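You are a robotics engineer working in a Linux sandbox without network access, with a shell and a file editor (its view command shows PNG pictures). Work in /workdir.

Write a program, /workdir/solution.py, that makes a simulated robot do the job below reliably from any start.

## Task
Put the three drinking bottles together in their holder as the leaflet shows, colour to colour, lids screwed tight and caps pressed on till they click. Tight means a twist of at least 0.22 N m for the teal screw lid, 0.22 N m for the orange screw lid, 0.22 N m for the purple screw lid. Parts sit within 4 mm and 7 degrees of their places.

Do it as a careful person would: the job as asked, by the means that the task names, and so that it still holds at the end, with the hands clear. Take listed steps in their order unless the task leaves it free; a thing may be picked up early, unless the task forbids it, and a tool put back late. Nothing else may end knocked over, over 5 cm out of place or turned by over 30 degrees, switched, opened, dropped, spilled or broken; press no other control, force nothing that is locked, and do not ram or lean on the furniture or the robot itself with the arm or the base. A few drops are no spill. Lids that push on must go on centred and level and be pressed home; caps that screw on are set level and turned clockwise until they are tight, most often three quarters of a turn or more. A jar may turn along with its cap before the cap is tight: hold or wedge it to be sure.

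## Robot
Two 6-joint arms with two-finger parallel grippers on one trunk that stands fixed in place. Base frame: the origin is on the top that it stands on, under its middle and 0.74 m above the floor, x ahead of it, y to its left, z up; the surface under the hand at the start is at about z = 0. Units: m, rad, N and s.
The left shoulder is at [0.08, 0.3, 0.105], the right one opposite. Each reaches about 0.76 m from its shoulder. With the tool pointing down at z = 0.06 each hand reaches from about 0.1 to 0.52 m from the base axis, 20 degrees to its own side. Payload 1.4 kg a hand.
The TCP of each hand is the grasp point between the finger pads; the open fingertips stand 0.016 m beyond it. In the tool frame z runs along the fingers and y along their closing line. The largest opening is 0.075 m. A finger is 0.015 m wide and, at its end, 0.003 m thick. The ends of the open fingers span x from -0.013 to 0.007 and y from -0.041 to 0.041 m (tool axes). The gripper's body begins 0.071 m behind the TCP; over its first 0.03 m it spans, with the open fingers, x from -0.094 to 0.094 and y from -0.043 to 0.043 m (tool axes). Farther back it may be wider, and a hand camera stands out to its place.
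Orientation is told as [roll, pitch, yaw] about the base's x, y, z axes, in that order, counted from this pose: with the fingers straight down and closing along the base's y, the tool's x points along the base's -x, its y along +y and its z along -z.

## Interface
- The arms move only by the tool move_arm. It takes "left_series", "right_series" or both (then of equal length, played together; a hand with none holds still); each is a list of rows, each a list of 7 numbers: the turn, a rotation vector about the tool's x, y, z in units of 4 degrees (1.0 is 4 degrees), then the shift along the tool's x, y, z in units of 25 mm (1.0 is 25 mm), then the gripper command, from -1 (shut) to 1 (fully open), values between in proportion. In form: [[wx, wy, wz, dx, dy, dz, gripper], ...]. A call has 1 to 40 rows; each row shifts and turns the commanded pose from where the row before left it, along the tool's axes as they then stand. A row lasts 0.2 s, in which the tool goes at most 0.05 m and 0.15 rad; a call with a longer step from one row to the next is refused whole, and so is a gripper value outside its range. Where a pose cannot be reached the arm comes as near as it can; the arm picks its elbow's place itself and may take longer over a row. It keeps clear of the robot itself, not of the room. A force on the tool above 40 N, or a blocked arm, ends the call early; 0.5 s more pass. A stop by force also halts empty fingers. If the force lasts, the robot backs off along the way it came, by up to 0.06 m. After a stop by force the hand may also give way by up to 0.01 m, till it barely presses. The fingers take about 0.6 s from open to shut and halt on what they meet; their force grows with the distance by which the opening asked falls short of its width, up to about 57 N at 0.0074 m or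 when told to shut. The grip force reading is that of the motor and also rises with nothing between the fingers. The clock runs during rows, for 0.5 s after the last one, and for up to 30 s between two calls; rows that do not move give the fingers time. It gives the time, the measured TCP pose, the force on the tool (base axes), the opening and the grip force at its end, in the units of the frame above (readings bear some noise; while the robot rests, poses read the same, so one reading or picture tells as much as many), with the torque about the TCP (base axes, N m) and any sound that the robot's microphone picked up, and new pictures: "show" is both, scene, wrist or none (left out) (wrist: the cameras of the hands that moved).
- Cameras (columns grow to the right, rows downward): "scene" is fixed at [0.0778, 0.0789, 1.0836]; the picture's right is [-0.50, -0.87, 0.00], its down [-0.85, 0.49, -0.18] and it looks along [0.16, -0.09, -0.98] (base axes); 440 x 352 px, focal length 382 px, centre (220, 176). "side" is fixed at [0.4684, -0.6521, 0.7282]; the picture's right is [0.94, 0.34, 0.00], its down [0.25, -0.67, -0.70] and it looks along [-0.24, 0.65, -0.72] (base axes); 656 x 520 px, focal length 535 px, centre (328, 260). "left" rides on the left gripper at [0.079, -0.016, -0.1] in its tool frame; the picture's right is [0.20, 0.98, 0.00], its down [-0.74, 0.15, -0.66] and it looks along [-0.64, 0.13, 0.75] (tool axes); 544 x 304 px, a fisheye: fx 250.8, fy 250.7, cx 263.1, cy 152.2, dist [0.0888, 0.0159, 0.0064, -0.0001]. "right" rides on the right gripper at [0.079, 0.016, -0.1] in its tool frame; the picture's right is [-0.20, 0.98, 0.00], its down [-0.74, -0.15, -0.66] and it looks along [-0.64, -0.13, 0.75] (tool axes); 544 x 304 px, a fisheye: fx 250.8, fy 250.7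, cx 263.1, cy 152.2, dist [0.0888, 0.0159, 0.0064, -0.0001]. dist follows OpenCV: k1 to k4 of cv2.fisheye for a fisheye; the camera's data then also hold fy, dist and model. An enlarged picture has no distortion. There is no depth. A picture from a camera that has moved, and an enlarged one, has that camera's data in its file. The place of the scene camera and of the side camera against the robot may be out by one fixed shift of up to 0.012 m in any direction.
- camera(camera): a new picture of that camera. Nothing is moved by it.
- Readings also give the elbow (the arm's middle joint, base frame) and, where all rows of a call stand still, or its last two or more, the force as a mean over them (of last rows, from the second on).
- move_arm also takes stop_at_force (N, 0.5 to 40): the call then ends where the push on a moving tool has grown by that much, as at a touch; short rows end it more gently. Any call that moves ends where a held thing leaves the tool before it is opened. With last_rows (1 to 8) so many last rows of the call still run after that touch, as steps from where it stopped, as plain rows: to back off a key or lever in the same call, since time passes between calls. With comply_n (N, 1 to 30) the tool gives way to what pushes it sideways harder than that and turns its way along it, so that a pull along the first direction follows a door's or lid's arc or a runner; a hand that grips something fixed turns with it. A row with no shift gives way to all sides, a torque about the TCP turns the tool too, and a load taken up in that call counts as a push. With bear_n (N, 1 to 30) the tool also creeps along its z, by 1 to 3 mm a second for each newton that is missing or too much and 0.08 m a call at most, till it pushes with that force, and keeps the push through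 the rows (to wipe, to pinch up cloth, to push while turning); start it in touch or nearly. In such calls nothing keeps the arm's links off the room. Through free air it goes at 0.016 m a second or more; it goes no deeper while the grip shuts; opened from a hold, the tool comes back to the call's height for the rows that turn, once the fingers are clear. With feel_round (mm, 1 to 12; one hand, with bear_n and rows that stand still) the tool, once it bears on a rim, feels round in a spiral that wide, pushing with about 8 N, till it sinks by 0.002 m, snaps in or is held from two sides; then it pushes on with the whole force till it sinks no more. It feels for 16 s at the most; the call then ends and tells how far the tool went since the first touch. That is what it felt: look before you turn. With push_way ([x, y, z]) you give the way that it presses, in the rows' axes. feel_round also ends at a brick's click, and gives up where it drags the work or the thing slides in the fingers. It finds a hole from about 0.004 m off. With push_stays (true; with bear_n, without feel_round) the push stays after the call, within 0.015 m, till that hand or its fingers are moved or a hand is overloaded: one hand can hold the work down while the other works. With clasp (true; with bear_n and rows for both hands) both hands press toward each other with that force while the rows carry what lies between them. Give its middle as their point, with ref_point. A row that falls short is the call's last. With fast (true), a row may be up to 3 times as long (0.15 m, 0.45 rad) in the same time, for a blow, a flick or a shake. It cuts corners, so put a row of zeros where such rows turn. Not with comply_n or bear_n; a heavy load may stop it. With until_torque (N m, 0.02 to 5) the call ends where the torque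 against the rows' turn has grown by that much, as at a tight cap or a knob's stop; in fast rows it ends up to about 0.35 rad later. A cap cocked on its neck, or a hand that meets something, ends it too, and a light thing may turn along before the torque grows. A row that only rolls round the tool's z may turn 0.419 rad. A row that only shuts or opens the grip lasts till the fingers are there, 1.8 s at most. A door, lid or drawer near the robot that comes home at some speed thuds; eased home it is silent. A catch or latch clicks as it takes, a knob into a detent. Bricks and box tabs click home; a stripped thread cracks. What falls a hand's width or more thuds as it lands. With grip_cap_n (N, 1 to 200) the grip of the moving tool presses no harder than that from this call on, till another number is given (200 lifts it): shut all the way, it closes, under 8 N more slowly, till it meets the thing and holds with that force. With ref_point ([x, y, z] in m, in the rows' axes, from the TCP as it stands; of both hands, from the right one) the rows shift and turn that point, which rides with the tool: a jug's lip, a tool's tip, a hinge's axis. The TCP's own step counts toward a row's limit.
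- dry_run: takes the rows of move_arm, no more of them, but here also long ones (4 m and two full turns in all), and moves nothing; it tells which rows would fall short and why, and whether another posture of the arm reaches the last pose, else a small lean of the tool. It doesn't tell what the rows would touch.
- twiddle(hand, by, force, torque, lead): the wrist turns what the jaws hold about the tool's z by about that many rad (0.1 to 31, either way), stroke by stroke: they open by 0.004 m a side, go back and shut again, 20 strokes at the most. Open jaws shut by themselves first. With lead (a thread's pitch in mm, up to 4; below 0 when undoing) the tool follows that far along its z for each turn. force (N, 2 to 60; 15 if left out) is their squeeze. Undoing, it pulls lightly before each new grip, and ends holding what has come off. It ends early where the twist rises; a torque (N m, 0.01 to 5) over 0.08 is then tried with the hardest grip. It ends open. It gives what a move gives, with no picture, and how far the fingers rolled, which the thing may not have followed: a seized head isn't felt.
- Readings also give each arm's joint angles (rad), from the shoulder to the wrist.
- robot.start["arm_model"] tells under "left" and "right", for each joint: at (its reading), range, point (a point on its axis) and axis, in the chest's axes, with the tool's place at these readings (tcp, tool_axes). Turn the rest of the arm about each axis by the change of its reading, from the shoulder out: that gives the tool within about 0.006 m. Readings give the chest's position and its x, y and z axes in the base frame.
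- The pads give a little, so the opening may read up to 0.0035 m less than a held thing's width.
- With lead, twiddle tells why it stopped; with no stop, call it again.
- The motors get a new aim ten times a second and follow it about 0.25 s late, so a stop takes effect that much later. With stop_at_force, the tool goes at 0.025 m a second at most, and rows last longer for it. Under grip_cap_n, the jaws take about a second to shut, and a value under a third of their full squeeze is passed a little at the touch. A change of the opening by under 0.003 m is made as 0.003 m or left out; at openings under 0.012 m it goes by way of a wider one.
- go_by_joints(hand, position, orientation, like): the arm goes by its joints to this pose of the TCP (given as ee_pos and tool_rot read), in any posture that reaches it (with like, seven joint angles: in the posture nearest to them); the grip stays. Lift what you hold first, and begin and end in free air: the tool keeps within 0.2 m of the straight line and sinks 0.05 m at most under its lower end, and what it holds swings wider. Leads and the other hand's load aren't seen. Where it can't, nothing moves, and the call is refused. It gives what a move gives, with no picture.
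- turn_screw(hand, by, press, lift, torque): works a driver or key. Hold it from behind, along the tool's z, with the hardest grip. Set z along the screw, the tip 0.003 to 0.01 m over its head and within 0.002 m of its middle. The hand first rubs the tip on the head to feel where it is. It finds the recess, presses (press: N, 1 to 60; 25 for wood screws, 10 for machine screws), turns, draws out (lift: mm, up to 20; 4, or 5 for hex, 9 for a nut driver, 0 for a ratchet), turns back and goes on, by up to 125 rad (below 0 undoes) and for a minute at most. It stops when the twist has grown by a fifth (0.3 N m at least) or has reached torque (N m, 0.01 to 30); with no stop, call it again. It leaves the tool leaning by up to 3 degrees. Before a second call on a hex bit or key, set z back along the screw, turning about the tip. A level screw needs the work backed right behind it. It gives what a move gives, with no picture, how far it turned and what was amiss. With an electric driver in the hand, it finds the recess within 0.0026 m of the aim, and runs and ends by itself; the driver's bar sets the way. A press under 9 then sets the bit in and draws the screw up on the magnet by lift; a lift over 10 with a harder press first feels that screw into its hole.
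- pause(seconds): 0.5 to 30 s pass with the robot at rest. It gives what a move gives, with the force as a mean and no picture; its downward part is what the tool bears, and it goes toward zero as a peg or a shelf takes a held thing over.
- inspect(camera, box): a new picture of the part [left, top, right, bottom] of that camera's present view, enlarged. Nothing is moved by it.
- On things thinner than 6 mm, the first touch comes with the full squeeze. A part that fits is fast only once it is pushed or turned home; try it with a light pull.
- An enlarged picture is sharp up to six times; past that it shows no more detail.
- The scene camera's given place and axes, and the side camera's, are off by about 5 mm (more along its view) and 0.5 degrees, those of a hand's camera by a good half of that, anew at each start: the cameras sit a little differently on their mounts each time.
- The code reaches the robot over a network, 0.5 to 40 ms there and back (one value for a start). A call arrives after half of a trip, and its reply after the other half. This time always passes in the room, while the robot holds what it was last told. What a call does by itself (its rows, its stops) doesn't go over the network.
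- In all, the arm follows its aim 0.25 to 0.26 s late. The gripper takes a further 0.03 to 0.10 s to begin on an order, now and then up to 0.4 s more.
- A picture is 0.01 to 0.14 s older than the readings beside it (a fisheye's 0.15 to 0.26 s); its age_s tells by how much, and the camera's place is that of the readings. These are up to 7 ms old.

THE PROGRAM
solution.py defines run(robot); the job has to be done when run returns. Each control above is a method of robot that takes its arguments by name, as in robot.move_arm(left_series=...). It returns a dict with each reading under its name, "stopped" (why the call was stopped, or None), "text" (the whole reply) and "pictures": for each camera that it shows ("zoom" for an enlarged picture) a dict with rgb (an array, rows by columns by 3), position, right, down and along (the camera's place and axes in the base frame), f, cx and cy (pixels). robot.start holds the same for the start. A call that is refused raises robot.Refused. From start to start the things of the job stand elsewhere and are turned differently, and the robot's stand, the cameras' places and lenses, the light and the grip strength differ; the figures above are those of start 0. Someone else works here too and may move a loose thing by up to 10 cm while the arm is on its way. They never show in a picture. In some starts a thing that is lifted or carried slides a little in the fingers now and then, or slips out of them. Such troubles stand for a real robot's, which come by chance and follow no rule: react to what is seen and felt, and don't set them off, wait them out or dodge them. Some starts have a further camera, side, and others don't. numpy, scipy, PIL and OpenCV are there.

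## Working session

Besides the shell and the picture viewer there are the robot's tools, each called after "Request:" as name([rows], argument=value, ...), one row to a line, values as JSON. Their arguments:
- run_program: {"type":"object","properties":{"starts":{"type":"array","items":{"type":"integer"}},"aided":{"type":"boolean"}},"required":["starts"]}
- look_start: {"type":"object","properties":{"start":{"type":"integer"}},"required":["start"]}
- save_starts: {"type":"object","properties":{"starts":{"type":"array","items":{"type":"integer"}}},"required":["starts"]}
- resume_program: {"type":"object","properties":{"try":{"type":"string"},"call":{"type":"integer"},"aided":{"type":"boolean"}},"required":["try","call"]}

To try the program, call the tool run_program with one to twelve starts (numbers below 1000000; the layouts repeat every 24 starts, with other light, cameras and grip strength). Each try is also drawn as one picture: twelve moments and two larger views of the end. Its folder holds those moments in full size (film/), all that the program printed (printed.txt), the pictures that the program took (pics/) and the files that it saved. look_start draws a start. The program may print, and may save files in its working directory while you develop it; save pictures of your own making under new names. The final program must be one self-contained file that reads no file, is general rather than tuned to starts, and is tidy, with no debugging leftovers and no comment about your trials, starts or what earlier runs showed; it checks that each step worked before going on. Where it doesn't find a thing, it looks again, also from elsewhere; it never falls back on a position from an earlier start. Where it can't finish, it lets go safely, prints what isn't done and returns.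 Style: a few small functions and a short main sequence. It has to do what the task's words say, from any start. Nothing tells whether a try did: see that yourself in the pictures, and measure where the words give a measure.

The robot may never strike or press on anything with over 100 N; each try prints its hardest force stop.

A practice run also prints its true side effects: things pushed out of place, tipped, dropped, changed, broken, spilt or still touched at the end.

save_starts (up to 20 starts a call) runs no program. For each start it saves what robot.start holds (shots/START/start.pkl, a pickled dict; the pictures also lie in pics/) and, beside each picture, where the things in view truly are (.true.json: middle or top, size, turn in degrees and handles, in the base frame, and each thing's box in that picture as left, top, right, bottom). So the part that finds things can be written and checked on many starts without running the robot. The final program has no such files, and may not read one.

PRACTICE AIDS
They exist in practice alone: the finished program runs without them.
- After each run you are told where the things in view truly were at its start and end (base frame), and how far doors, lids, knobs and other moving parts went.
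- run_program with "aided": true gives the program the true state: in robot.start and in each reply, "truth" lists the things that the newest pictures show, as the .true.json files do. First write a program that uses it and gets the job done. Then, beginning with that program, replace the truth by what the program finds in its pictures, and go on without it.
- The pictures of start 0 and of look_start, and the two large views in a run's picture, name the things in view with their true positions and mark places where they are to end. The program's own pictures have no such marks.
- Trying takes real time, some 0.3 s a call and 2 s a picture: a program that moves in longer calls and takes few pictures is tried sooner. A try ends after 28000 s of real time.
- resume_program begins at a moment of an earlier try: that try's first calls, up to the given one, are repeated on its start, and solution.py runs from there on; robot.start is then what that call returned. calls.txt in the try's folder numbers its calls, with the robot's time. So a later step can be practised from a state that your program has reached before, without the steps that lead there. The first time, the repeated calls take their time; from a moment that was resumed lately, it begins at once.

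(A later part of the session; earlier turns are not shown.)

```bash
cd /workdir && ls -la . src dev tools runs && wc -l src/*.py && cat src/p1_geometry.py src/p2_shapes.py
```

```text
.:
total 68
drwxr-xr-x 10 agent agent  4096 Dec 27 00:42 .
drwxr-xr-x 22 root  root   4096 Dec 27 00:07 ..
drwxr-xr-x  3 agent agent  4096 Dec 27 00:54 dev
drwxr-xr-x  2 agent agent  4096 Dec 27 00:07 pics
drwxr-xr-x 22 agent agent  4096 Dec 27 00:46 runs
drwxr-xr-x 25 agent agent  4096 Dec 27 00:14 shots
-rw-r--r--  1 agent agent 26593 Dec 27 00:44 solution.py
drwxr-xr-x  2 agent agent  4096 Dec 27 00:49 src
drwxr-xr-x  3 agent agent  4096 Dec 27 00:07 start0
drwxr-xr-x  2 agent agent  4096 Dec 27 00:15 tools
drwxr-xr-x  2 agent agent  4096 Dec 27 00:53 view

dev:
total 164
drwxr-xr-x  3 agent agent  4096 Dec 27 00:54 .
drwxr-xr-x 10 agent agent  4096 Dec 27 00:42 ..
drwxr-xr-x  2 agent agent  4096 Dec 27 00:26 __pycache__
-rw-r--r--  1 agent agent  2033 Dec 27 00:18 base.py
-rw-r--r--  1 agent agent 67990 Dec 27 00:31 cal.pkl
-rw-r--r--  1 agent agent  2769 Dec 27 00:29 cal1.py
-rw-r--r--  1 agent agent  2332 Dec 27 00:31 cal2.py
-rw-r--r--  1 agent agent  1436 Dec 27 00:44 collect.py
-rw-r--r--  1 agent agent  1281 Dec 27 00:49 dbg.py
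-rw-r--r--  1 agent agent  1140 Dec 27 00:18 e1.py
-rw-r--r--  1 agent agent  2285 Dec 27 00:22 e2.py
-rw-r--r--  1 agent agent  1310 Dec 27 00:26 e3.py
-rw-r--r--  1 agent agent  6609 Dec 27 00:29 fit0.py
-rw-r--r--  1 agent agent  2089 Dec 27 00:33 grip1.py
-rw-r--r--  1 agent agent  1656 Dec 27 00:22 kin.py
-rw-r--r--  1 agent agent  1214 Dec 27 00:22 kin0.py
-rw-r--r--  1 agent agent  2131 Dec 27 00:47 lf.py
-rw-r--r--  1 agent agent  1266 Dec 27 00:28 prof1.py
-rw-r--r--  1 agent agent  3891 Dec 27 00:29 prof2.py
-rw-r--r--  1 agent agent  2341 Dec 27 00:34 room1.py
-rw-r--r--  1 agent agent   581 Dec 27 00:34 room2.py
-rw-r--r--  1 agent agent  1076 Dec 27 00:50 t_find.py
-rw-r--r--  1 agent agent   899 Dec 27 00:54 t_grip.py
-rw-r--r--  1 agent agent  1615 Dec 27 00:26 vis0.py

runs:
total 88
drwxr-xr-x 22 agent agent 4096 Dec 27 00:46 .
drwxr-xr-x 10 agent agent 4096 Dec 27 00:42 ..
drwxr-xr-x  4 agent agent 4096 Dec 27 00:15 003_start9
drwxr-xr-x  4 agent agent 4096 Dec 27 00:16 004_start0
drwxr-xr-x  4 agent agent 4096 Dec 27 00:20 005_start0
drwxr-xr-x  4 agent agent 4096 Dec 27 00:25 006_start0
drwxr-xr-x  4 agent agent 4096 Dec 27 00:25 006_start23
drwxr-xr-x  4 agent agent 4096 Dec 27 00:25 006_start3
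drwxr-xr-x  4 agent agent 4096 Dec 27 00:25 006_start8
drwxr-xr-x  4 agent agent 4096 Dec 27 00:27 007_start10
drwxr-xr-x  4 agent agent 4096 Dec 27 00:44 008_start10
drwxr-xr-x  4 agent agent 4096 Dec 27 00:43 008_start21
drwxr-xr-x  4 agent agent 4096 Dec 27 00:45 009_start0
drwxr-xr-x  4 agent agent 4096 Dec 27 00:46 009_start11
drwxr-xr-x  4 agent agent 4096 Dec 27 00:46 009_start15
drwxr-xr-x  4 agent agent 4096 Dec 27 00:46 009_start16
drwxr-xr-x  4 agent agent 4096 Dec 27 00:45 009_start19
drwxr-xr-x  4 agent agent 4096 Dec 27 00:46 009_start2
drwxr-xr-x  4 agent agent 4096 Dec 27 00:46 009_start21
drwxr-xr-x  4 agent agent 4096 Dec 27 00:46 009_start23
drwxr-xr-x  4 agent agent 4096 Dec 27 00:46 009_start4
drwxr-xr-x  4 agent agent 4096 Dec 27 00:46 009_start7

src:
total 68
drwxr-xr-x  2 agent agent  4096 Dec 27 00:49 .
drwxr-xr-x 10 agent agent  4096 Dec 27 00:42 ..
-rw-r--r--  1 agent agent  5166 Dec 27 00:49 p1_geometry.py
-rw-r--r--  1 agent agent  9291 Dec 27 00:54 p2_shapes.py
-rw-r--r--  1 agent agent  8779 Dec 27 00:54 p3_arm.py
-rw-r--r--  1 agent agent 18765 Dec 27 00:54 p4_vision.py
-rw-r--r--  1 agent agent  3304 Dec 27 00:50 p5_plan.py
-rw-r--r--  1 agent agent  3532 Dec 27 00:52 p6_world.py

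tools:
total 20
drwxr-xr-x  2 agent agent 4096 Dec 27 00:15 .
drwxr-xr-x 10 agent agent 4096 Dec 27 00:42 ..
-rw-r--r--  1 agent agent  634 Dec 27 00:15 mont.py
-rw-r--r--  1 agent agent  673 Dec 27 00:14 sheet.py
-rw-r--r--  1 agent agent  888 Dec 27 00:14 truth.py
  156 src/p1_geometry.py
  154 src/p2_shapes.py
  175 src/p3_arm.py
  326 src/p4_vision.py
   63 src/p5_plan.py
   59 src/p6_world.py
  933 total
"""Put three drinking bottles together in their holder.

Outline models of the parts are fitted to the pictures. One Kalman filter keeps the places of the parts
together with the errors of the arms and cameras, so every look also calibrates the robot. Grasps and paths
are searched against that model, and every step is looked at before the next one begins.
Units are m, rad and N; poses are 4 x 4 matrices, and a part's z axis runs from its foot to its top.
"""
import functools
import itertools

import cv2
import numpy as np
from numpy.linalg import inv, norm, solve
from scipy.spatial.distance import cdist
from scipy.spatial.transform import Rotation

X, Y, Z = np.eye(3)
MM, DEG = 1e-3, np.pi / 180


class Trouble(Exception):
    """A step did not work out; the caller looks again and tries anew."""


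# ---------------------------------------------------------------------------------------------- geometry

def unit(v):
    return v / (norm(v, axis=-1, keepdims=True) + 1e-12)


def pose(shift=(0, 0, 0), turn=(0, 0, 0)):
    """Poses from shifts and rotation vectors."""
    shift, turn = np.broadcast_arrays(np.array(shift, float), np.array(turn, float))
    T = np.zeros(shift.shape[:-1] + (4, 4))
    T[..., :3, :3] = Rotation.from_rotvec(turn.reshape(-1, 3).copy()).as_matrix().reshape(shift.shape + (3,))
    T[..., :3, 3], T[..., 3, 3] = shift, 1
    return T


def spin(axis, angle):
    return pose(turn=np.multiply.outer(angle, axis))


def slide(axis, length):
    return pose(np.multiply.outer(length, axis))


def step_between(a, b):
    """Shift and rotation vector, in a's axes, that lead from pose a to pose b."""
    T = inv(a) @ b
    return np.r_[T[:3, 3], Rotation.from_matrix(T[:3, :3]).as_rotvec()]


def stepped(T, step):
    return T @ pose(step[..., :3], step[..., 3:])


def carry(T, points):
    return points @ T[..., :3, :3].swapaxes(-1, -2) + T[..., None, :3, 3]


def adjoint(T):
    R = T[:3, :3]
    return np.block([[R, np.cross(T[:3, 3], R, axis=0)], [np.zeros((3, 3)), R]])


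def angle_between(a, b):
    return np.arccos(np.clip((unit(a) * unit(b)).sum(-1), -1, 1))


def grid(*axes):
    return np.stack(np.meshgrid(*axes, indexing="ij"), -1).reshape(-1, len(axes))


def spread(shift, turn):
    """Standard deviations of a pose, given in mm and degrees."""
    return np.r_[np.ones(3) * shift * MM, np.ones(3) * turn * DEG]


def around(count):
    return (np.arange(count) + 0.5) * 2 * np.pi / count


def radial(angle):
    return np.stack([np.cos(angle), np.sin(angle), np.zeros_like(angle)], -1)


# ---------------------------------------------------------------------------------------------- belief

class Belief:
    """Joint covariance of the small errors of all frames, six numbers each."""

    def __init__(self):
        self.frames, self.P = [], np.zeros((0, 0))

    def add(self, frame):
        self.frames.append(frame)
        self.P = np.pad(self.P, (0, 6))
        return slice(len(self.P) - 6, len(self.P))

    def update(self, H, information, pull):
        """Kalman step in information form for a measurement of H times the errors."""
        gain = self.P @ H.T @ inv(np.eye(len(H)) + information @ H @ self.P @ H.T)
        self.P -= gain @ information @ H @ self.P
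        self.P = (self.P + self.P.T) / 2
        for frame, step in zip(self.frames, (gain @ pull).reshape(-1, 6)):
            frame.correct(step)

    def measure(self, H, value, sigma):
        self.update(H, np.diag(sigma ** -2.0), value / sigma ** 2)


class Frame:
    """An uncertain pose that rides on a parent frame, or on the table if it has none."""

    def __init__(self, belief, local, sigma, parent=None):
        self.belief, self.local, self.parent = belief, local, parent
        self.slot = belief.add(self)
        self.loosen(sigma)

    def pose(self):
        return self.parent.pose() @ self.local if self.parent else self.local

    def correct(self, step):
        self.local = stepped(self.local, step)

    def own_jacobian(self):
        return adjoint(self.pose())

    def jacobian(self):
        """How the frame moves, as a twist in base axes, with each error in the belief."""
        J = self.parent.jacobian() if self.parent else np.zeros((6, len(self.belief.P)))
        J[:, self.slot] += self.own_jacobian()
        return J

    def jacobian_against(self, other):
        return adjoint(inv(self.pose())) @ (self.jacobian() - (other.jacobian() if other else 0))

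    def loosen(self, sigma, keep=1.0):
        P = self.belief.P
        P[self.slot] *= keep
        P[:, self.slot] *= keep
        P[self.slot, self.slot] += np.diag(sigma ** 2)

    def attach(self, parent):
        """Ride on another frame from now on, without moving."""
        F = np.eye(len(self.belief.P))
        F[self.slot] = self.jacobian_against(parent)
        self.belief.P = F @ self.belief.P @ F.T
        self.local, self.parent = inv(parent.pose()) @ self.pose() if parent else self.pose(), parent

    def reset(self, local, covariance, parent=None):
        self.local, self.parent = local, parent
        self.loosen(np.zeros(6), keep=0)
        self.belief.P[self.slot, self.slot] = covariance


# ---------------------------------------------------------------------------------------------- shapes

class Shape:
    """A solid in its own axes. Its marks are surface points by paint, where None is the part's own paint."""

    def hides(self, points, eye):
        """Which of the points this solid hides from the eye."""
        way = unit(eye - points)
        along = ((self.middle - points) * way).sum(1)
        half = np.sqrt(np.maximum(self.reach ** 2 + along ** 2 - ((self.middle - points) ** 2).sum(1), 0))
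        first, last = np.maximum(along - half, 0.5 * MM), np.minimum(along + half, norm(eye - points, axis=1))
        hidden = (half > 0) & (last > first)
        depth = first[hidden, None] + (last - first)[hidden, None] * np.linspace(0, 1, 48) ** 1.5
        samples = points[hidden, None] + way[hidden, None] * depth[..., None]
        hidden[hidden] = (self.distance(samples) < -0.3 * MM).any(1)
        return hidden


class Turned(Shape):
    """A round part. Its profile lists radius and height in mm, and whether a crease shows there."""
    CELL = 0.25 * MM

    def __init__(self, profile, rings, **other_rings):
        profile = np.array(profile, float)
        self.corners, self.creased = profile[:, :2] * MM, profile[:, 2] > 0
        self.marks = {paint: np.vstack([r * radial(around(12)) + h * Z for r, h in group]) * MM
                      for paint, group in {None: rings, **other_rings}.items()}
        self.sides = np.roll(self.corners, -1, 0) - self.corners
        self.normals = unit(self.sides[:, ::-1] * [1, -1])
        self.radius, self.height = self.corners.max(0)
        self.middle, self.reach = Z * self.height / 2, np.hypot(self.radius, self.height / 2)
        solid = np.zeros((int(self.height / self.CELL) + 200, int(self.radius / self.CELL) + 100), np.uint8)
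        cv2.fillPoly(solid, [np.round((self.corners / self.CELL + [-0.5, 99.5]) * 8).astype(np.int32)], 1, shift=3)
        outside, inside = (cv2.distanceTransform(m, cv2.DIST_L2, 5) for m in (1 - solid, solid))
        self.field = (outside - inside + solid) * self.CELL

    def distance(self, points):
        row, column = points[..., 2] / self.CELL + 100, np.hypot(points[..., 0], points[..., 1]) / self.CELL
        i, j = np.clip(row, 0, len(self.field) - 1), np.minimum(column, self.field.shape[1] - 1)
        return self.field[i.astype(int), j.astype(int)] + np.hypot(row - i, column - j) * self.CELL

    def bulk(self, points):
        """Roughly the distance from the part, were it solid."""
        return np.maximum(norm(points[:, :2], axis=1) - self.radius, np.abs(points[:, 2] - self.height / 2) - self.height / 2)

    def edges(self, eye, spacing):
        """Points, directions and group numbers of the outlines and creases that the eye sees."""
        out, facing, rows = np.hypot(*eye[:2]), np.arctan2(eye[1], eye[0]), []
        for k, ((r, h), side, normal) in enumerate(zip(self.corners, self.sides, self.normals)):
            if r > 0:
                angle = around(max(10, int(2 * np.pi * r / spacing)))
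                sight = np.c_[out * np.cos(angle) - r, np.full(len(angle), eye[2] - h)]
                below, above = sight @ self.normals[k - 1] > 0, sight @ normal > 0
                rows += [(r, h, a, 0, 1, 0, k) for a in angle[(below != above) | (below & self.creased[k])]]
            count = int(norm(side) / spacing + 0.3)
            grazing = (normal[0] * r - normal[1] * (eye[2] - h)) / (normal[0] * out + 1e-9)
            if normal[0] > 0.3 and abs(grazing) < 0.98:
                rows += [(*(r, h) + side * (i + 0.5) / count, way * np.arccos(grazing), way * side[0], 0,
                          way * side[1], k + 50) for i in range(count) for way in (1, -1)]
        r, h, angle, outward, along, upward, group = np.array(rows).T[..., None]
        spoke = radial(angle[:, 0] + facing)
        points = spoke * r + Z * h
        seen = ~self.hides(points, eye)
        return points[seen], unit(spoke * outward + np.cross(Z, spoke) * along + Z * upward)[seen], group[seen, 0]

    def hull(self):
        """Balls that stand for the part while it is carried."""
        heights = np.linspace(3 * MM, self.height - 3 * MM, int(self.height / 0.015) + 2)
        ring = radial(around(int(self.radius / 0.0025) + 1)) * (self.radius - 3 * MM)
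        points = (ring + heights[:, None, None] * Z).reshape(-1, 3)
        return np.c_[points, np.full(len(points), 3 * MM)]


class Block(Shape):
    """A box that stands on its origin, with more lines (lists of points) drawn on it."""

    def __init__(self, size, lines, marks, **other_marks):
        self.half, self.marks = np.array(size) / 2, {None: marks, **other_marks}
        self.middle, self.reach, self.radius = Z * self.half[2], norm(self.half), self.half[0]
        top = rectangle(0, 0, *self.half[:2], size[2])
        self.lines = [top, *lines] + [np.array([corner, corner * [1, 1, 0]]) for corner in top[:4]]

    def distance(self, points):
        beyond = np.abs(points - self.middle) - self.half
        return norm(np.maximum(beyond, 0), axis=-1) + np.minimum(beyond.max(-1), 0)

    bulk = distance

    def edges(self, eye, spacing):
        rows = []
        for k, line in enumerate(self.lines):
            run = np.r_[0, np.cumsum(norm(np.diff(line, axis=0), axis=1))]
            at = np.arange(spacing / 2, run[-1], spacing)
            here, ahead = (np.stack([np.interp(at + d, run, c) for c in line.T], 1) for d in (0, 1e-5))
            rows.append(np.c_[here, unit(ahead - here), np.full(len(at), k)])
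        rows = np.vstack(rows)
        rows = rows[~self.hides(rows[:, :3], eye)]
        return rows[:, :3], rows[:, 3:6], rows[:, 6]


def rectangle(x, y, half_x, half_y, z):
    return [x, y, z] + np.array([(1, 1, 0), (-1, 1, 0), (-1, -1, 0), (1, -1, 0), (1, 1, 0)]) * [half_x, half_y, 0]


def circle(x, y, radius, z):
    return [x, y, z] + radius * radial(np.linspace(0, 2 * np.pi, 73))


COLOURS = ("teal", "orange", "purple")
POCKETS = {colour: np.array([0.009, y, 0.008]) for colour, y in zip(COLOURS, (0.0865, 0, -0.0865))}
SHAPES = {
    "bottle": Turned([(0, 0, 0), (26.7, 0, 1), (29, 2.5, 0), (29, 91, 0), (27.5, 95, 0), (25.3, 97.7, 0),
                      (23.7, 99.3, 1), (23.7, 112.5, 0), (23.1, 114, 1), (21.7, 114, 1), (21.7, 99, 0), (26, 94, 0),
                      (26, 4, 0), (0, 4, 0)], [(29, 10), (29, 35), (29, 60), (29, 85), (27.5, 95), (15, 0), (15, 4)]),
    "basket": Turned([(0, 0, 0), (9, 0, 1), (20.3, 14, 1), (20.3, 62, 0), (23.8, 62, 1), (23.8, 64.5, 1),
                      (20.4, 64.5, 1), (20.4, 74, 1), (17.8, 74, 1), (17.8, 15, 0), (8, 3, 0), (0, 3, 0)],
                     [(15, 7), (20.3, 17), (20.3, 38), (20.3, 58), (22, 64.5), (19.1, 74)]),
    "lid": Turned([(24.5, 0, 1), (28.4, 0, 1), (28.5, 25.4, 0), (26.1, 29, 1), (16, 29, 1), (16, 35, 1), (15, 36, 1),
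                   (6.3, 36, 1), (4.5, 34.2, 1), (4.5, 26, 1), (24.5, 26, 0)],
                  [(28.5, 8), (28.5, 20), (22, 29), (11, 36), (15, 26)]),
    "straw": Turned([(0, 0, 0), (3, 0, 0), (4, 3, 0), (4, 128, 0), (7, 128, 1), (7, 145.5, 0), (5.5, 150, 1),
                     (2.4, 150, 1), (2.4, 140, 0), (0, 140, 0)], [(4, 70), (4, 90), (4, 110)]),
    "sleeved straw": Turned([(0, 0, 0), (7, 0, 1), (7, 46, 1), (4, 46, 1), (4, 128, 0), (7, 128, 1), (7, 145.5, 0),
                             (5.5, 150, 1), (2.4, 150, 1), (2.4, 140, 0), (0, 140, 0)],
                            [(4, 70), (4, 90), (4, 110)], dark=[(7, 15), (7, 35)]),
    "sleeve": Turned([(0, 0, 0), (7, 0, 1), (7, 46, 1), (4.7, 46, 1), (4.7, 1, 0), (0, 1, 0)], [(7, 15), (7, 35)]),
    "cap": Turned([(16.3, 0, 1), (19.5, 0, 1), (19.5, 32, 1), (16, 36, 1), (0, 36, 0), (0, 33, 0), (16.3, 33, 0)],
                  [(19.5, 8), (19.5, 24), (11, 36), (8, 33)]),
    "cup": Turned([(0, 0, 0), (24, 0, 1), (24, 42, 1), (21.5, 42, 1), (21.5, 1, 0), (0, 1, 0)], [(24, 20), (22.7, 42), (21.5, 30)]),
    "holder": Block((0.104, 0.27, 0.034), [circle(x, y, 0.03, 0.034) for x, y, _ in POCKETS.values()]
                    + [rectangle(-0.0405, y, 0.0115, 0.0215, 0.034)[[3, 0, 1]] for _, y, _ in POCKETS.values()],
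                    grid((-0.04, 0, 0.042), (-0.125, -0.043, 0.043, 0.125), [0.034]),
                    **{colour: grid((-0.046, -0.035), (y - 0.013, y, y + 0.013), [0.034])
                       for colour, (_, y, _) in POCKETS.items()}),
    "leaflet": Block((0.303, 0.427, 0.002), [grid((-0.144, 0.119), [y], [0.002]) for y in (-0.1025, 0, 0.1025)]
                     + [grid([-0.0125], (-0.205, 0.205), [0.002])],
                     grid((-0.13, -0.03, 0.05), np.linspace(-0.2, 0.2, 5), [0.002])),
}


class Thing(Frame):
    """Something on the table. It is no obstacle and hides nothing until it has been found."""

    def __init__(self, belief, kind, colour=None):
        super().__init__(belief, pose(), spread(0, 0))
        self.kind, self.colour, self.shape = kind, colour, SHAPES["sleeved straw" if kind == "straw" else kind]
        self.name = f"{colour} {kind}" if colour else kind
        self.paint = colour or {"holder": "wood", "cup": "dark", "sleeve": "dark"}.get(kind, "white")
        self.found, self.trust = False, 0

    def middle(self):
        return carry(self.pose(), self.shape.middle[None])[0]
```

```bash
cd /workdir && cat src/p3_arm.py src/p5_plan.py src/p6_world.py
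```

```text
# ---------------------------------------------------------------------------------------------- arms

UPPER_ARM, FOREARM, FOREARM_BEND, WRIST = 0.264, 0.2523, 0.2402, 0.074
TOOL = np.array([0.044, 0, 0.1663])
LINKS = [(np.zeros(3), Z), (0.02 * X, Y), (UPPER_ARM * Z, Y),
         (FOREARM * (np.cos(FOREARM_BEND) * Z - np.sin(FOREARM_BEND) * X), Y), (WRIST * Z, X), (np.zeros(3), Z)]
LOWEST = np.array([-2.4, -1.45, 0.45, -1.45, -1.3, -2.0])
HIGHEST = np.array([2.4, 1.95, 2.9, 1.5, 1.3, 2.0])
HOME = np.array([0, 0.45, 1.31, 1.4, 0, 0])
PARKED = np.array([0, -0.65, 1.75, 1.4, 0, 0])
DOWN = spin(Y, np.pi)
WIDE = 0.075
PLAY = spread(0.7, 0.2)
# Balls for the scene camera's pole and the feet of the arms.
POSTS = np.array([(0, 0, 0, 0.055), (0, 0, 0.05, 0.05)] + [(-z / 3, 0, z, 0.03) for z in np.arange(0.09, 0.7, 0.04)]
                 + [(0.06, y, z, 0.042) for y in (-0.3, 0.3) for z in (0.02, 0.06, 0.1)])


def finger_balls():
    """Balls (x, y, z, radius in the tool's axes) that fill one finger, its pad at y = 0."""
    balls = []
    for z in (13.5, 9, 4, -2, -9, -17, -26, -36, -47, -59):
        radius = np.interp(z, (-62, 0, 16), (13.5, 3.8, 2))
        back = np.interp(z, (-58, -40, -20, 0, 15), (-94, -50, -28, -14, -6))
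        across = np.linspace(6 - radius, back + radius, int((6 - back - 2 * radius) / (1.6 * radius)) + 2)
        balls += [(x, radius, z, radius) for x in across]
    return np.array(balls) * MM


def link_balls(side):
    """For each frame of the arm from the shoulder on, the balls that ride on it."""
    upper = [(0, 0, z, 42) for z in (70, 120, 170, 220, 264)]
    fore = [(-x, 0, z, 38) for x, z in ((55, 30), (60, 80), (60, 130), (60, 180), (60, 240))]
    wrist = [(0, 0, 35, 36), (-45, 0, 74, 38), (-75, 0, 74, 38)]
    hand = [(x, y, -81, 15) for x in (-84, -64, -44, -24, -4) for y in (-32, -11, 11, 32)]
    hand += [(-84, 0, -108, 24)] + [(-44, 0, z, 33) for z in (-112, -140, -168)]
    hand += [(88, -17 * side, -111, 21)] + [(x, -10 * side, -131 + x / 5, 11) for x in (0, 20, 40, 60)]
    return [(frame, np.array(balls) * MM) for frame, balls in ((1, upper), (2, fore), (3, wrist), (6, hand))]


FINGER = finger_balls()


def frame_of(picture):
    T = pose(picture["position"])
    T[:3, :3] = Rotation.from_matrix(np.array([picture["right"], picture["down"], picture["along"]]).T).as_matrix()
    return T


class Arm(Frame):
    """One arm. Its six errors are those of the joint readings; the tool and the camera ride on it."""

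    def __init__(self, belief, robot, name):
        self.robot, self.name, self.side = robot, name, 1 if name == "left" else -1
        self.foot = np.array([0.06, 0.3 * self.side, 0.105])
        self.links, self.load = link_balls(self.side), None
        self.q, self.offset = HOME, np.zeros(6)
        super().__init__(belief, None, np.array([0.6, 0.6, 0.6, 2.6, 2.6, 2.6]) * DEG,
                         Frame(belief, pose(), spread(20, 0)))
        self.tool = Frame(belief, pose(), PLAY, self)
        belief.measure(self.jacobian_against(None)[:3], np.zeros(3), np.full(3, 1.5 * MM))
        self.read(robot.start)
        self.opening = min(self.width, WIDE)
        self.mount = inv(self.reading) @ frame_of(robot.start["pictures"][name])
        self.camera = Frame(belief, self.mount, spread(2.5, 0.3), self.tool)

    def frames(self, q):
        T, frames = pose(self.foot), []
        for k, (shift, axis) in enumerate(LINKS):
            T = T @ pose(shift, q[..., k, None] * axis)
            frames.append(T)
        return frames + [T @ pose(TOOL)]

    def inverse(self, T):
        """Joint angles of the ideal arm for tool poses; NaN where it is too short."""
        x, y, z = np.moveaxis(T[..., :3, 3] - T[..., :3, :3] @ TOOL - self.foot, -1, 0)
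        swing = np.arctan2(y, x)
        M = spin(Z, -swing) @ T
        pitch = np.arctan2(M[..., 0, 2], M[..., 2, 2]) % (2 * np.pi)
        out, up = np.hypot(x, y) - 0.02 - WRIST * np.sin(pitch), z - WRIST * np.cos(pitch)
        cosine = (out ** 2 + up ** 2 - UPPER_ARM ** 2 - FOREARM ** 2) / (2 * UPPER_ARM * FOREARM)
        bend = np.arccos(np.where(np.abs(cosine) <= 1, cosine, np.nan))
        shoulder = np.arctan2(out, up) - np.arctan2(FOREARM * np.sin(bend), UPPER_ARM + FOREARM * cosine)
        return np.stack([swing, shoulder, bend + FOREARM_BEND, pitch - shoulder - bend - FOREARM_BEND,
                         -np.arcsin(np.clip(M[..., 1, 2], -1, 1)), np.arctan2(M[..., 1, 0], M[..., 1, 1])], -1)

    def joints_for(self, T):
        """The joint readings at which the tool truly stands at these poses."""
        return self.inverse(inv(self.parent.local) @ T @ inv(self.tool.local)) - self.offset

    def tool_at(self, q):
        return self.parent.local @ self.frames(q + self.offset)[-1] @ self.tool.local

    def pose(self):
        return self.parent.local @ self.frames(self.q + self.offset)[-1]

    def correct(self, step):
        self.offset = self.offset + step

    def own_jacobian(self):
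        frames = self.frames(self.q + self.offset)
        return np.stack([adjoint(self.parent.local @ T)[:, 3:] @ axis for T, (_, axis) in zip(frames, LINKS)], 1)

    def settle_at(self, q):
        """Take new joint angles; what was learnt of the play at the old ones fades."""
        keep = np.exp(-norm(q - self.q) / 0.7)
        self.tool.local = stepped(pose(), keep * step_between(pose(), self.tool.local))
        self.tool.loosen(PLAY * np.sqrt(1 - keep ** 2), keep)
        self.q = q

    def read(self, reply):
        self.reply, self.width = reply, reply[f"{self.name}_grip_width"]
        turned = Rotation.from_euler("xyz", reply[f"{self.name}_tool_rot"]).as_rotvec()
        self.reading = pose(reply[f"{self.name}_ee_pos"], turned) @ DOWN
        self.settle_at(self.inverse(self.reading))

    def balls(self, q, width, load=None):
        """Centres and radii of the balls that fill the arm; a load is a shape and its pose in the tool."""
        finger = FINGER + [0, width / 2, 0, 0]
        parts = self.links + [(6, finger), (6, finger * [1, -1, 1, 1])]
        if load:
            hull = load[0].hull()
            parts.append((6, np.c_[carry(load[1], hull[:, :3]), hull[:, 3]]))
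        frames = self.frames(q + self.offset)
        frames[6] = frames[6] @ self.tool.local
        centres = [carry(self.parent.local @ frames[k], balls[:, :3]) for k, balls in parts]
        return np.concatenate(centres, -2), np.concatenate([balls[:, 3] for _, balls in parts])

    def carried(self):
        return self.load and (self.load.shape, self.load.local)

    def follow(self, path, rest=1, **options):
        """Move through these joint angles, one row each, and then stand still for some rows."""
        poses = [self.reading] + [self.frames(q)[-1] for q in path]
        rows = []
        for a, b in zip(poses, poses[1:]):
            step = step_between(a, b)
            count = int(max(norm(step[:3]) / 0.048, norm(step[3:]) / 0.145)) + 1
            between = stepped(a, np.linspace(0, 1, count + 1)[:, None] * step)
            rows += [step_between(c, d) for c, d in zip(between, between[1:])]
        rows = [[*row[3:] / (4 * DEG), *row[:3] / 0.025, 2 * self.opening / WIDE - 1]
                for row in rows + [np.zeros(6)] * rest]
        for k in range(0, len(rows), 40):
            self.read(self.robot.move_arm(**{f"{self.name}_series": np.array(rows[k:k + 40]).tolist()}, **options))
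            if self.reply["stopped"]:
                break
        return self.reply["stopped"]

    def sweep(self, a, b, spacing):
        """Joint angles from a to b, at which the tool is about that far apart."""
        frames = self.frames(np.linspace(a, b, 5))[-1]
        steps = np.array([step_between(c, d) for c, d in zip(frames, frames[1:])])
        length = np.maximum(norm(steps[:, :3], axis=1), norm(steps[:, 3:], axis=1) / 3).max() * 4
        return np.linspace(a, b, int(length / spacing) + 2)[1:]

    def glide(self, goal, spacing=0.02, **options):
        """Move the tool along a straight line to a true pose."""
        start = self.tool.pose()
        step = step_between(start, goal)
        count = int(max(norm(step[:3]), norm(step[3:]) / 3) / spacing) + 1
        path = self.joints_for(stepped(start, np.linspace(0, 1, count + 1)[1:, None] * step))
        if not np.all(slack(path) > -0.05):
            raise Trouble(f"the {self.name} arm cannot follow a straight line")
        return self.follow(path, **options)

    def set_fingers(self, opening, **options):
        self.opening = opening
        self.follow([], rest=1, **options)


def slack(q):
    """How far joint angles are from their limits; negative beyond them or out of reach."""
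    return np.nan_to_num(np.minimum(q - LOWEST, HIGHEST - q).min(-1), nan=-1)


# ---------------------------------------------------------------------------------------------- planning

PATH_MARGIN = 0.018


def clearance(world, arm, q, width, load=None, skip=()):
    """For each row of joint angles, the least gap between the arm with its load and all else."""
    centres, radii = arm.balls(q, width, load)
    shape, points = centres.shape[:-1], centres.reshape(-1, 3)
    past_elbow = np.indices(shape)[-1].ravel() >= 5
    gap = np.minimum(points[:, 2] - world.floor * past_elbow, (world.walls - points[:, :2]).min(1))
    for thing in world.things:
        if thing.found and thing not in skip and thing is not arm.load:
            T = inv(thing.pose())
            near = np.flatnonzero(norm(points - thing.middle(), axis=1) < thing.shape.reach + 0.08)
            gap[near] = np.minimum(gap[near], thing.shape.distance(carry(T, points[near])))
    other = world.other(arm)
    fixed = np.vstack([POSTS, np.c_[other.balls(other.q, other.width)]])
    fixed = fixed[fixed[:, 3] > 6 * MM]
    near = (cdist(points, fixed[::4, :3]).min(1) < 0.2) & past_elbow
    gap[near] = np.minimum(gap[near], (cdist(points[near], fixed[:, :3]) - fixed[:, 3]).min(1, initial=1))
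    return (gap.reshape(shape) - radii).min(-1)


def find_path(world, arm, goal):
    """A free way in joint space: straight if that is clear, else by raised or random points."""
    ends = np.array([arm.q, goal])
    gaps = functools.partial(clearance, world, arm, width=arm.width, load=arm.carried())
    end_gaps, end_places = gaps(ends), arm.tool_at(ends)[:, :3, 3]

    @functools.cache
    def clear(a, b):
        q = arm.sweep(points[a], points[b], 0.012)
        wanted = (end_gaps - 2 * MM + 0.2 * cdist(arm.tool_at(q)[:, :3, 3], end_places)).min(1)
        return np.all(gaps(q) >= np.minimum(wanted, PATH_MARGIN))

    rise = np.linspace(0, 1, 30)[:, None]
    detours = -0.7 * rise ** 0.7 * np.eye(6)[1] + 0.45 * rise * world.random.normal(size=(30, 6))
    points = np.clip(np.vstack([ends[0] + detours, ends[1] + detours]), LOWEST - 0.03, HIGHEST + 0.03)
    points[[0, 30]] = ends
    lengths = cdist(points, points)
    routes = sorted(itertools.product(range(30), range(30, 60)),
                    key=lambda r: lengths[0, r[0]] + lengths[r] + lengths[r[1], 30])
    for a, b in routes:
        legs = [(i, j) for i, j in ((0, a), (a, b), (b, 30)) if i != j]
        if all(clear(*leg) for leg in sorted(legs, key=lambda leg: leg == (a, b))):
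            return np.vstack([arm.sweep(points[i], points[j], 0.04) for i, j in legs])
    raise Trouble(f"no free way for the {arm.name} arm")


def travel(world, arm, goal):
    if norm(goal - arm.q) > 0.03 and arm.follow(find_path(world, arm, goal), rest=2):
        raise Trouble(f"the {arm.name} arm was stopped on its way: {arm.reply['stopped']}")


def viewpoints(arm, target, distances):
    """Joint angles at which the hand's camera sees the target beside the fingers, and the lines of sight."""
    azimuth, zenith, roll, distance = grid(around(24), np.arange(20, 70, 12) * DEG, around(16), distances).T
    sight = pose(target) @ spin(Z, azimuth) @ spin(Y, np.pi - zenith) @ slide(Z, -distance) @ spin(Z, roll)
    q = arm.joints_for(sight @ spin(X, -17 * DEG) @ inv(arm.mount))
    return q[slack(q) > 0.02], sight[slack(q) > 0.02]


# ---------------------------------------------------------------------------------------------- the world

class World:
    """The robot and all that is known of the table."""

    def __init__(self, robot):
        self.robot, self.belief, self.random = robot, Belief(), np.random.default_rng(0)
        self.arms = [Arm(self.belief, robot, name) for name in ("left", "right")]
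        self.scene = Frame(self.belief, frame_of(robot.start["pictures"]["scene"]), spread(8, 0.5))
        self.holder, self.leaflet = Thing(self.belief, "holder"), Thing(self.belief, "leaflet")
        self.parts = {kind: [Thing(self.belief, kind, None if kind in ("basket", "straw", "cup") else colour)
                             for colour in COLOURS] for kind in ("bottle", "basket", "lid", "straw", "cap", "cup")}
        self.things = [self.holder, self.leaflet, *itertools.chain(*self.parts.values())]
        self.table = np.array([[-0.04, -0.7], [0.72, 0.85]])
        self.floor, self.walls = 0.17, np.array([0.5, 0.5])

    def other(self, arm):
        return self.arms[arm is self.arms[0]]

    def overview(self):
        """The scene camera's picture, put together from nine enlarged ones."""
        first = self.robot.start["pictures"]["scene"]
        height, width = first["rgb"].shape[:2]
        tiles = [[self.robot.inspect(camera="scene", box=[j * width / 3, i * height / 3, (j + 1) * width / 3,
                                                          (i + 1) * height / 3])["pictures"]["zoom"]["rgb"]
                  for j in range(3)] for i in range(3)]
        rgb = np.vstack([np.hstack([cv2.resize(tile, (width, height)) for tile in row]) for row in tiles])
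        return View(self, {"rgb": rgb, **{k: 3 * first[k] for k in ("f", "cx", "cy")}}, self.scene, pose())

    def view_from(self, arm, points=None):
        """A picture from a hand's camera, enlarged round these points if any are given."""
        if points is None:
            picture = self.robot.camera(camera=arm.name)["pictures"][arm.name]
        else:
            whole = View(self, self.robot.start["pictures"][arm.name], arm.camera, pose())
            pixels = np.clip(whole.pixels(points), 0, whole.size)
            middle, half = (pixels.max(0) + pixels.min(0)) / 2, np.clip(np.ptp(pixels, axis=0).max() / 2 + 15, 50, 150)
            middle = np.clip(middle, half, whole.size - half)
            box = np.r_[middle - half, middle + half].tolist()
            picture = self.robot.inspect(camera=arm.name, box=box)["pictures"]["zoom"]
        return View(self, picture, arm.camera, inv(arm.reading @ arm.mount) @ frame_of(picture))

    def take_in(self, view, upset=False):
        """Follow the known things in a picture and search it for the missing ones."""
        for thing in sorted((t for t in self.things if t.found), key=lambda t: t.paint in ("white", "dark")):
            seen = track(view, thing)
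            if seen is not None:
                thing.trust = min(thing.trust + (1 if seen else -1), 3)
                thing.found = thing.trust > 0 or thing.parent is not None
        search(view, [self.holder])
        search(view, [self.leaflet])
        if self.holder.found:
            x, y, _ = self.holder.middle()
            self.table = np.array([[-0.04, y - 0.57], [x + 0.38, y + 0.6]])
            self.walls = np.array([x + (0.39 if self.leaflet.found else 0.2), y + 0.6])
        for paint in (*COLOURS, "white", "dark"):
            search(view, [thing for thing in self.things if thing.paint == paint], upset)
```

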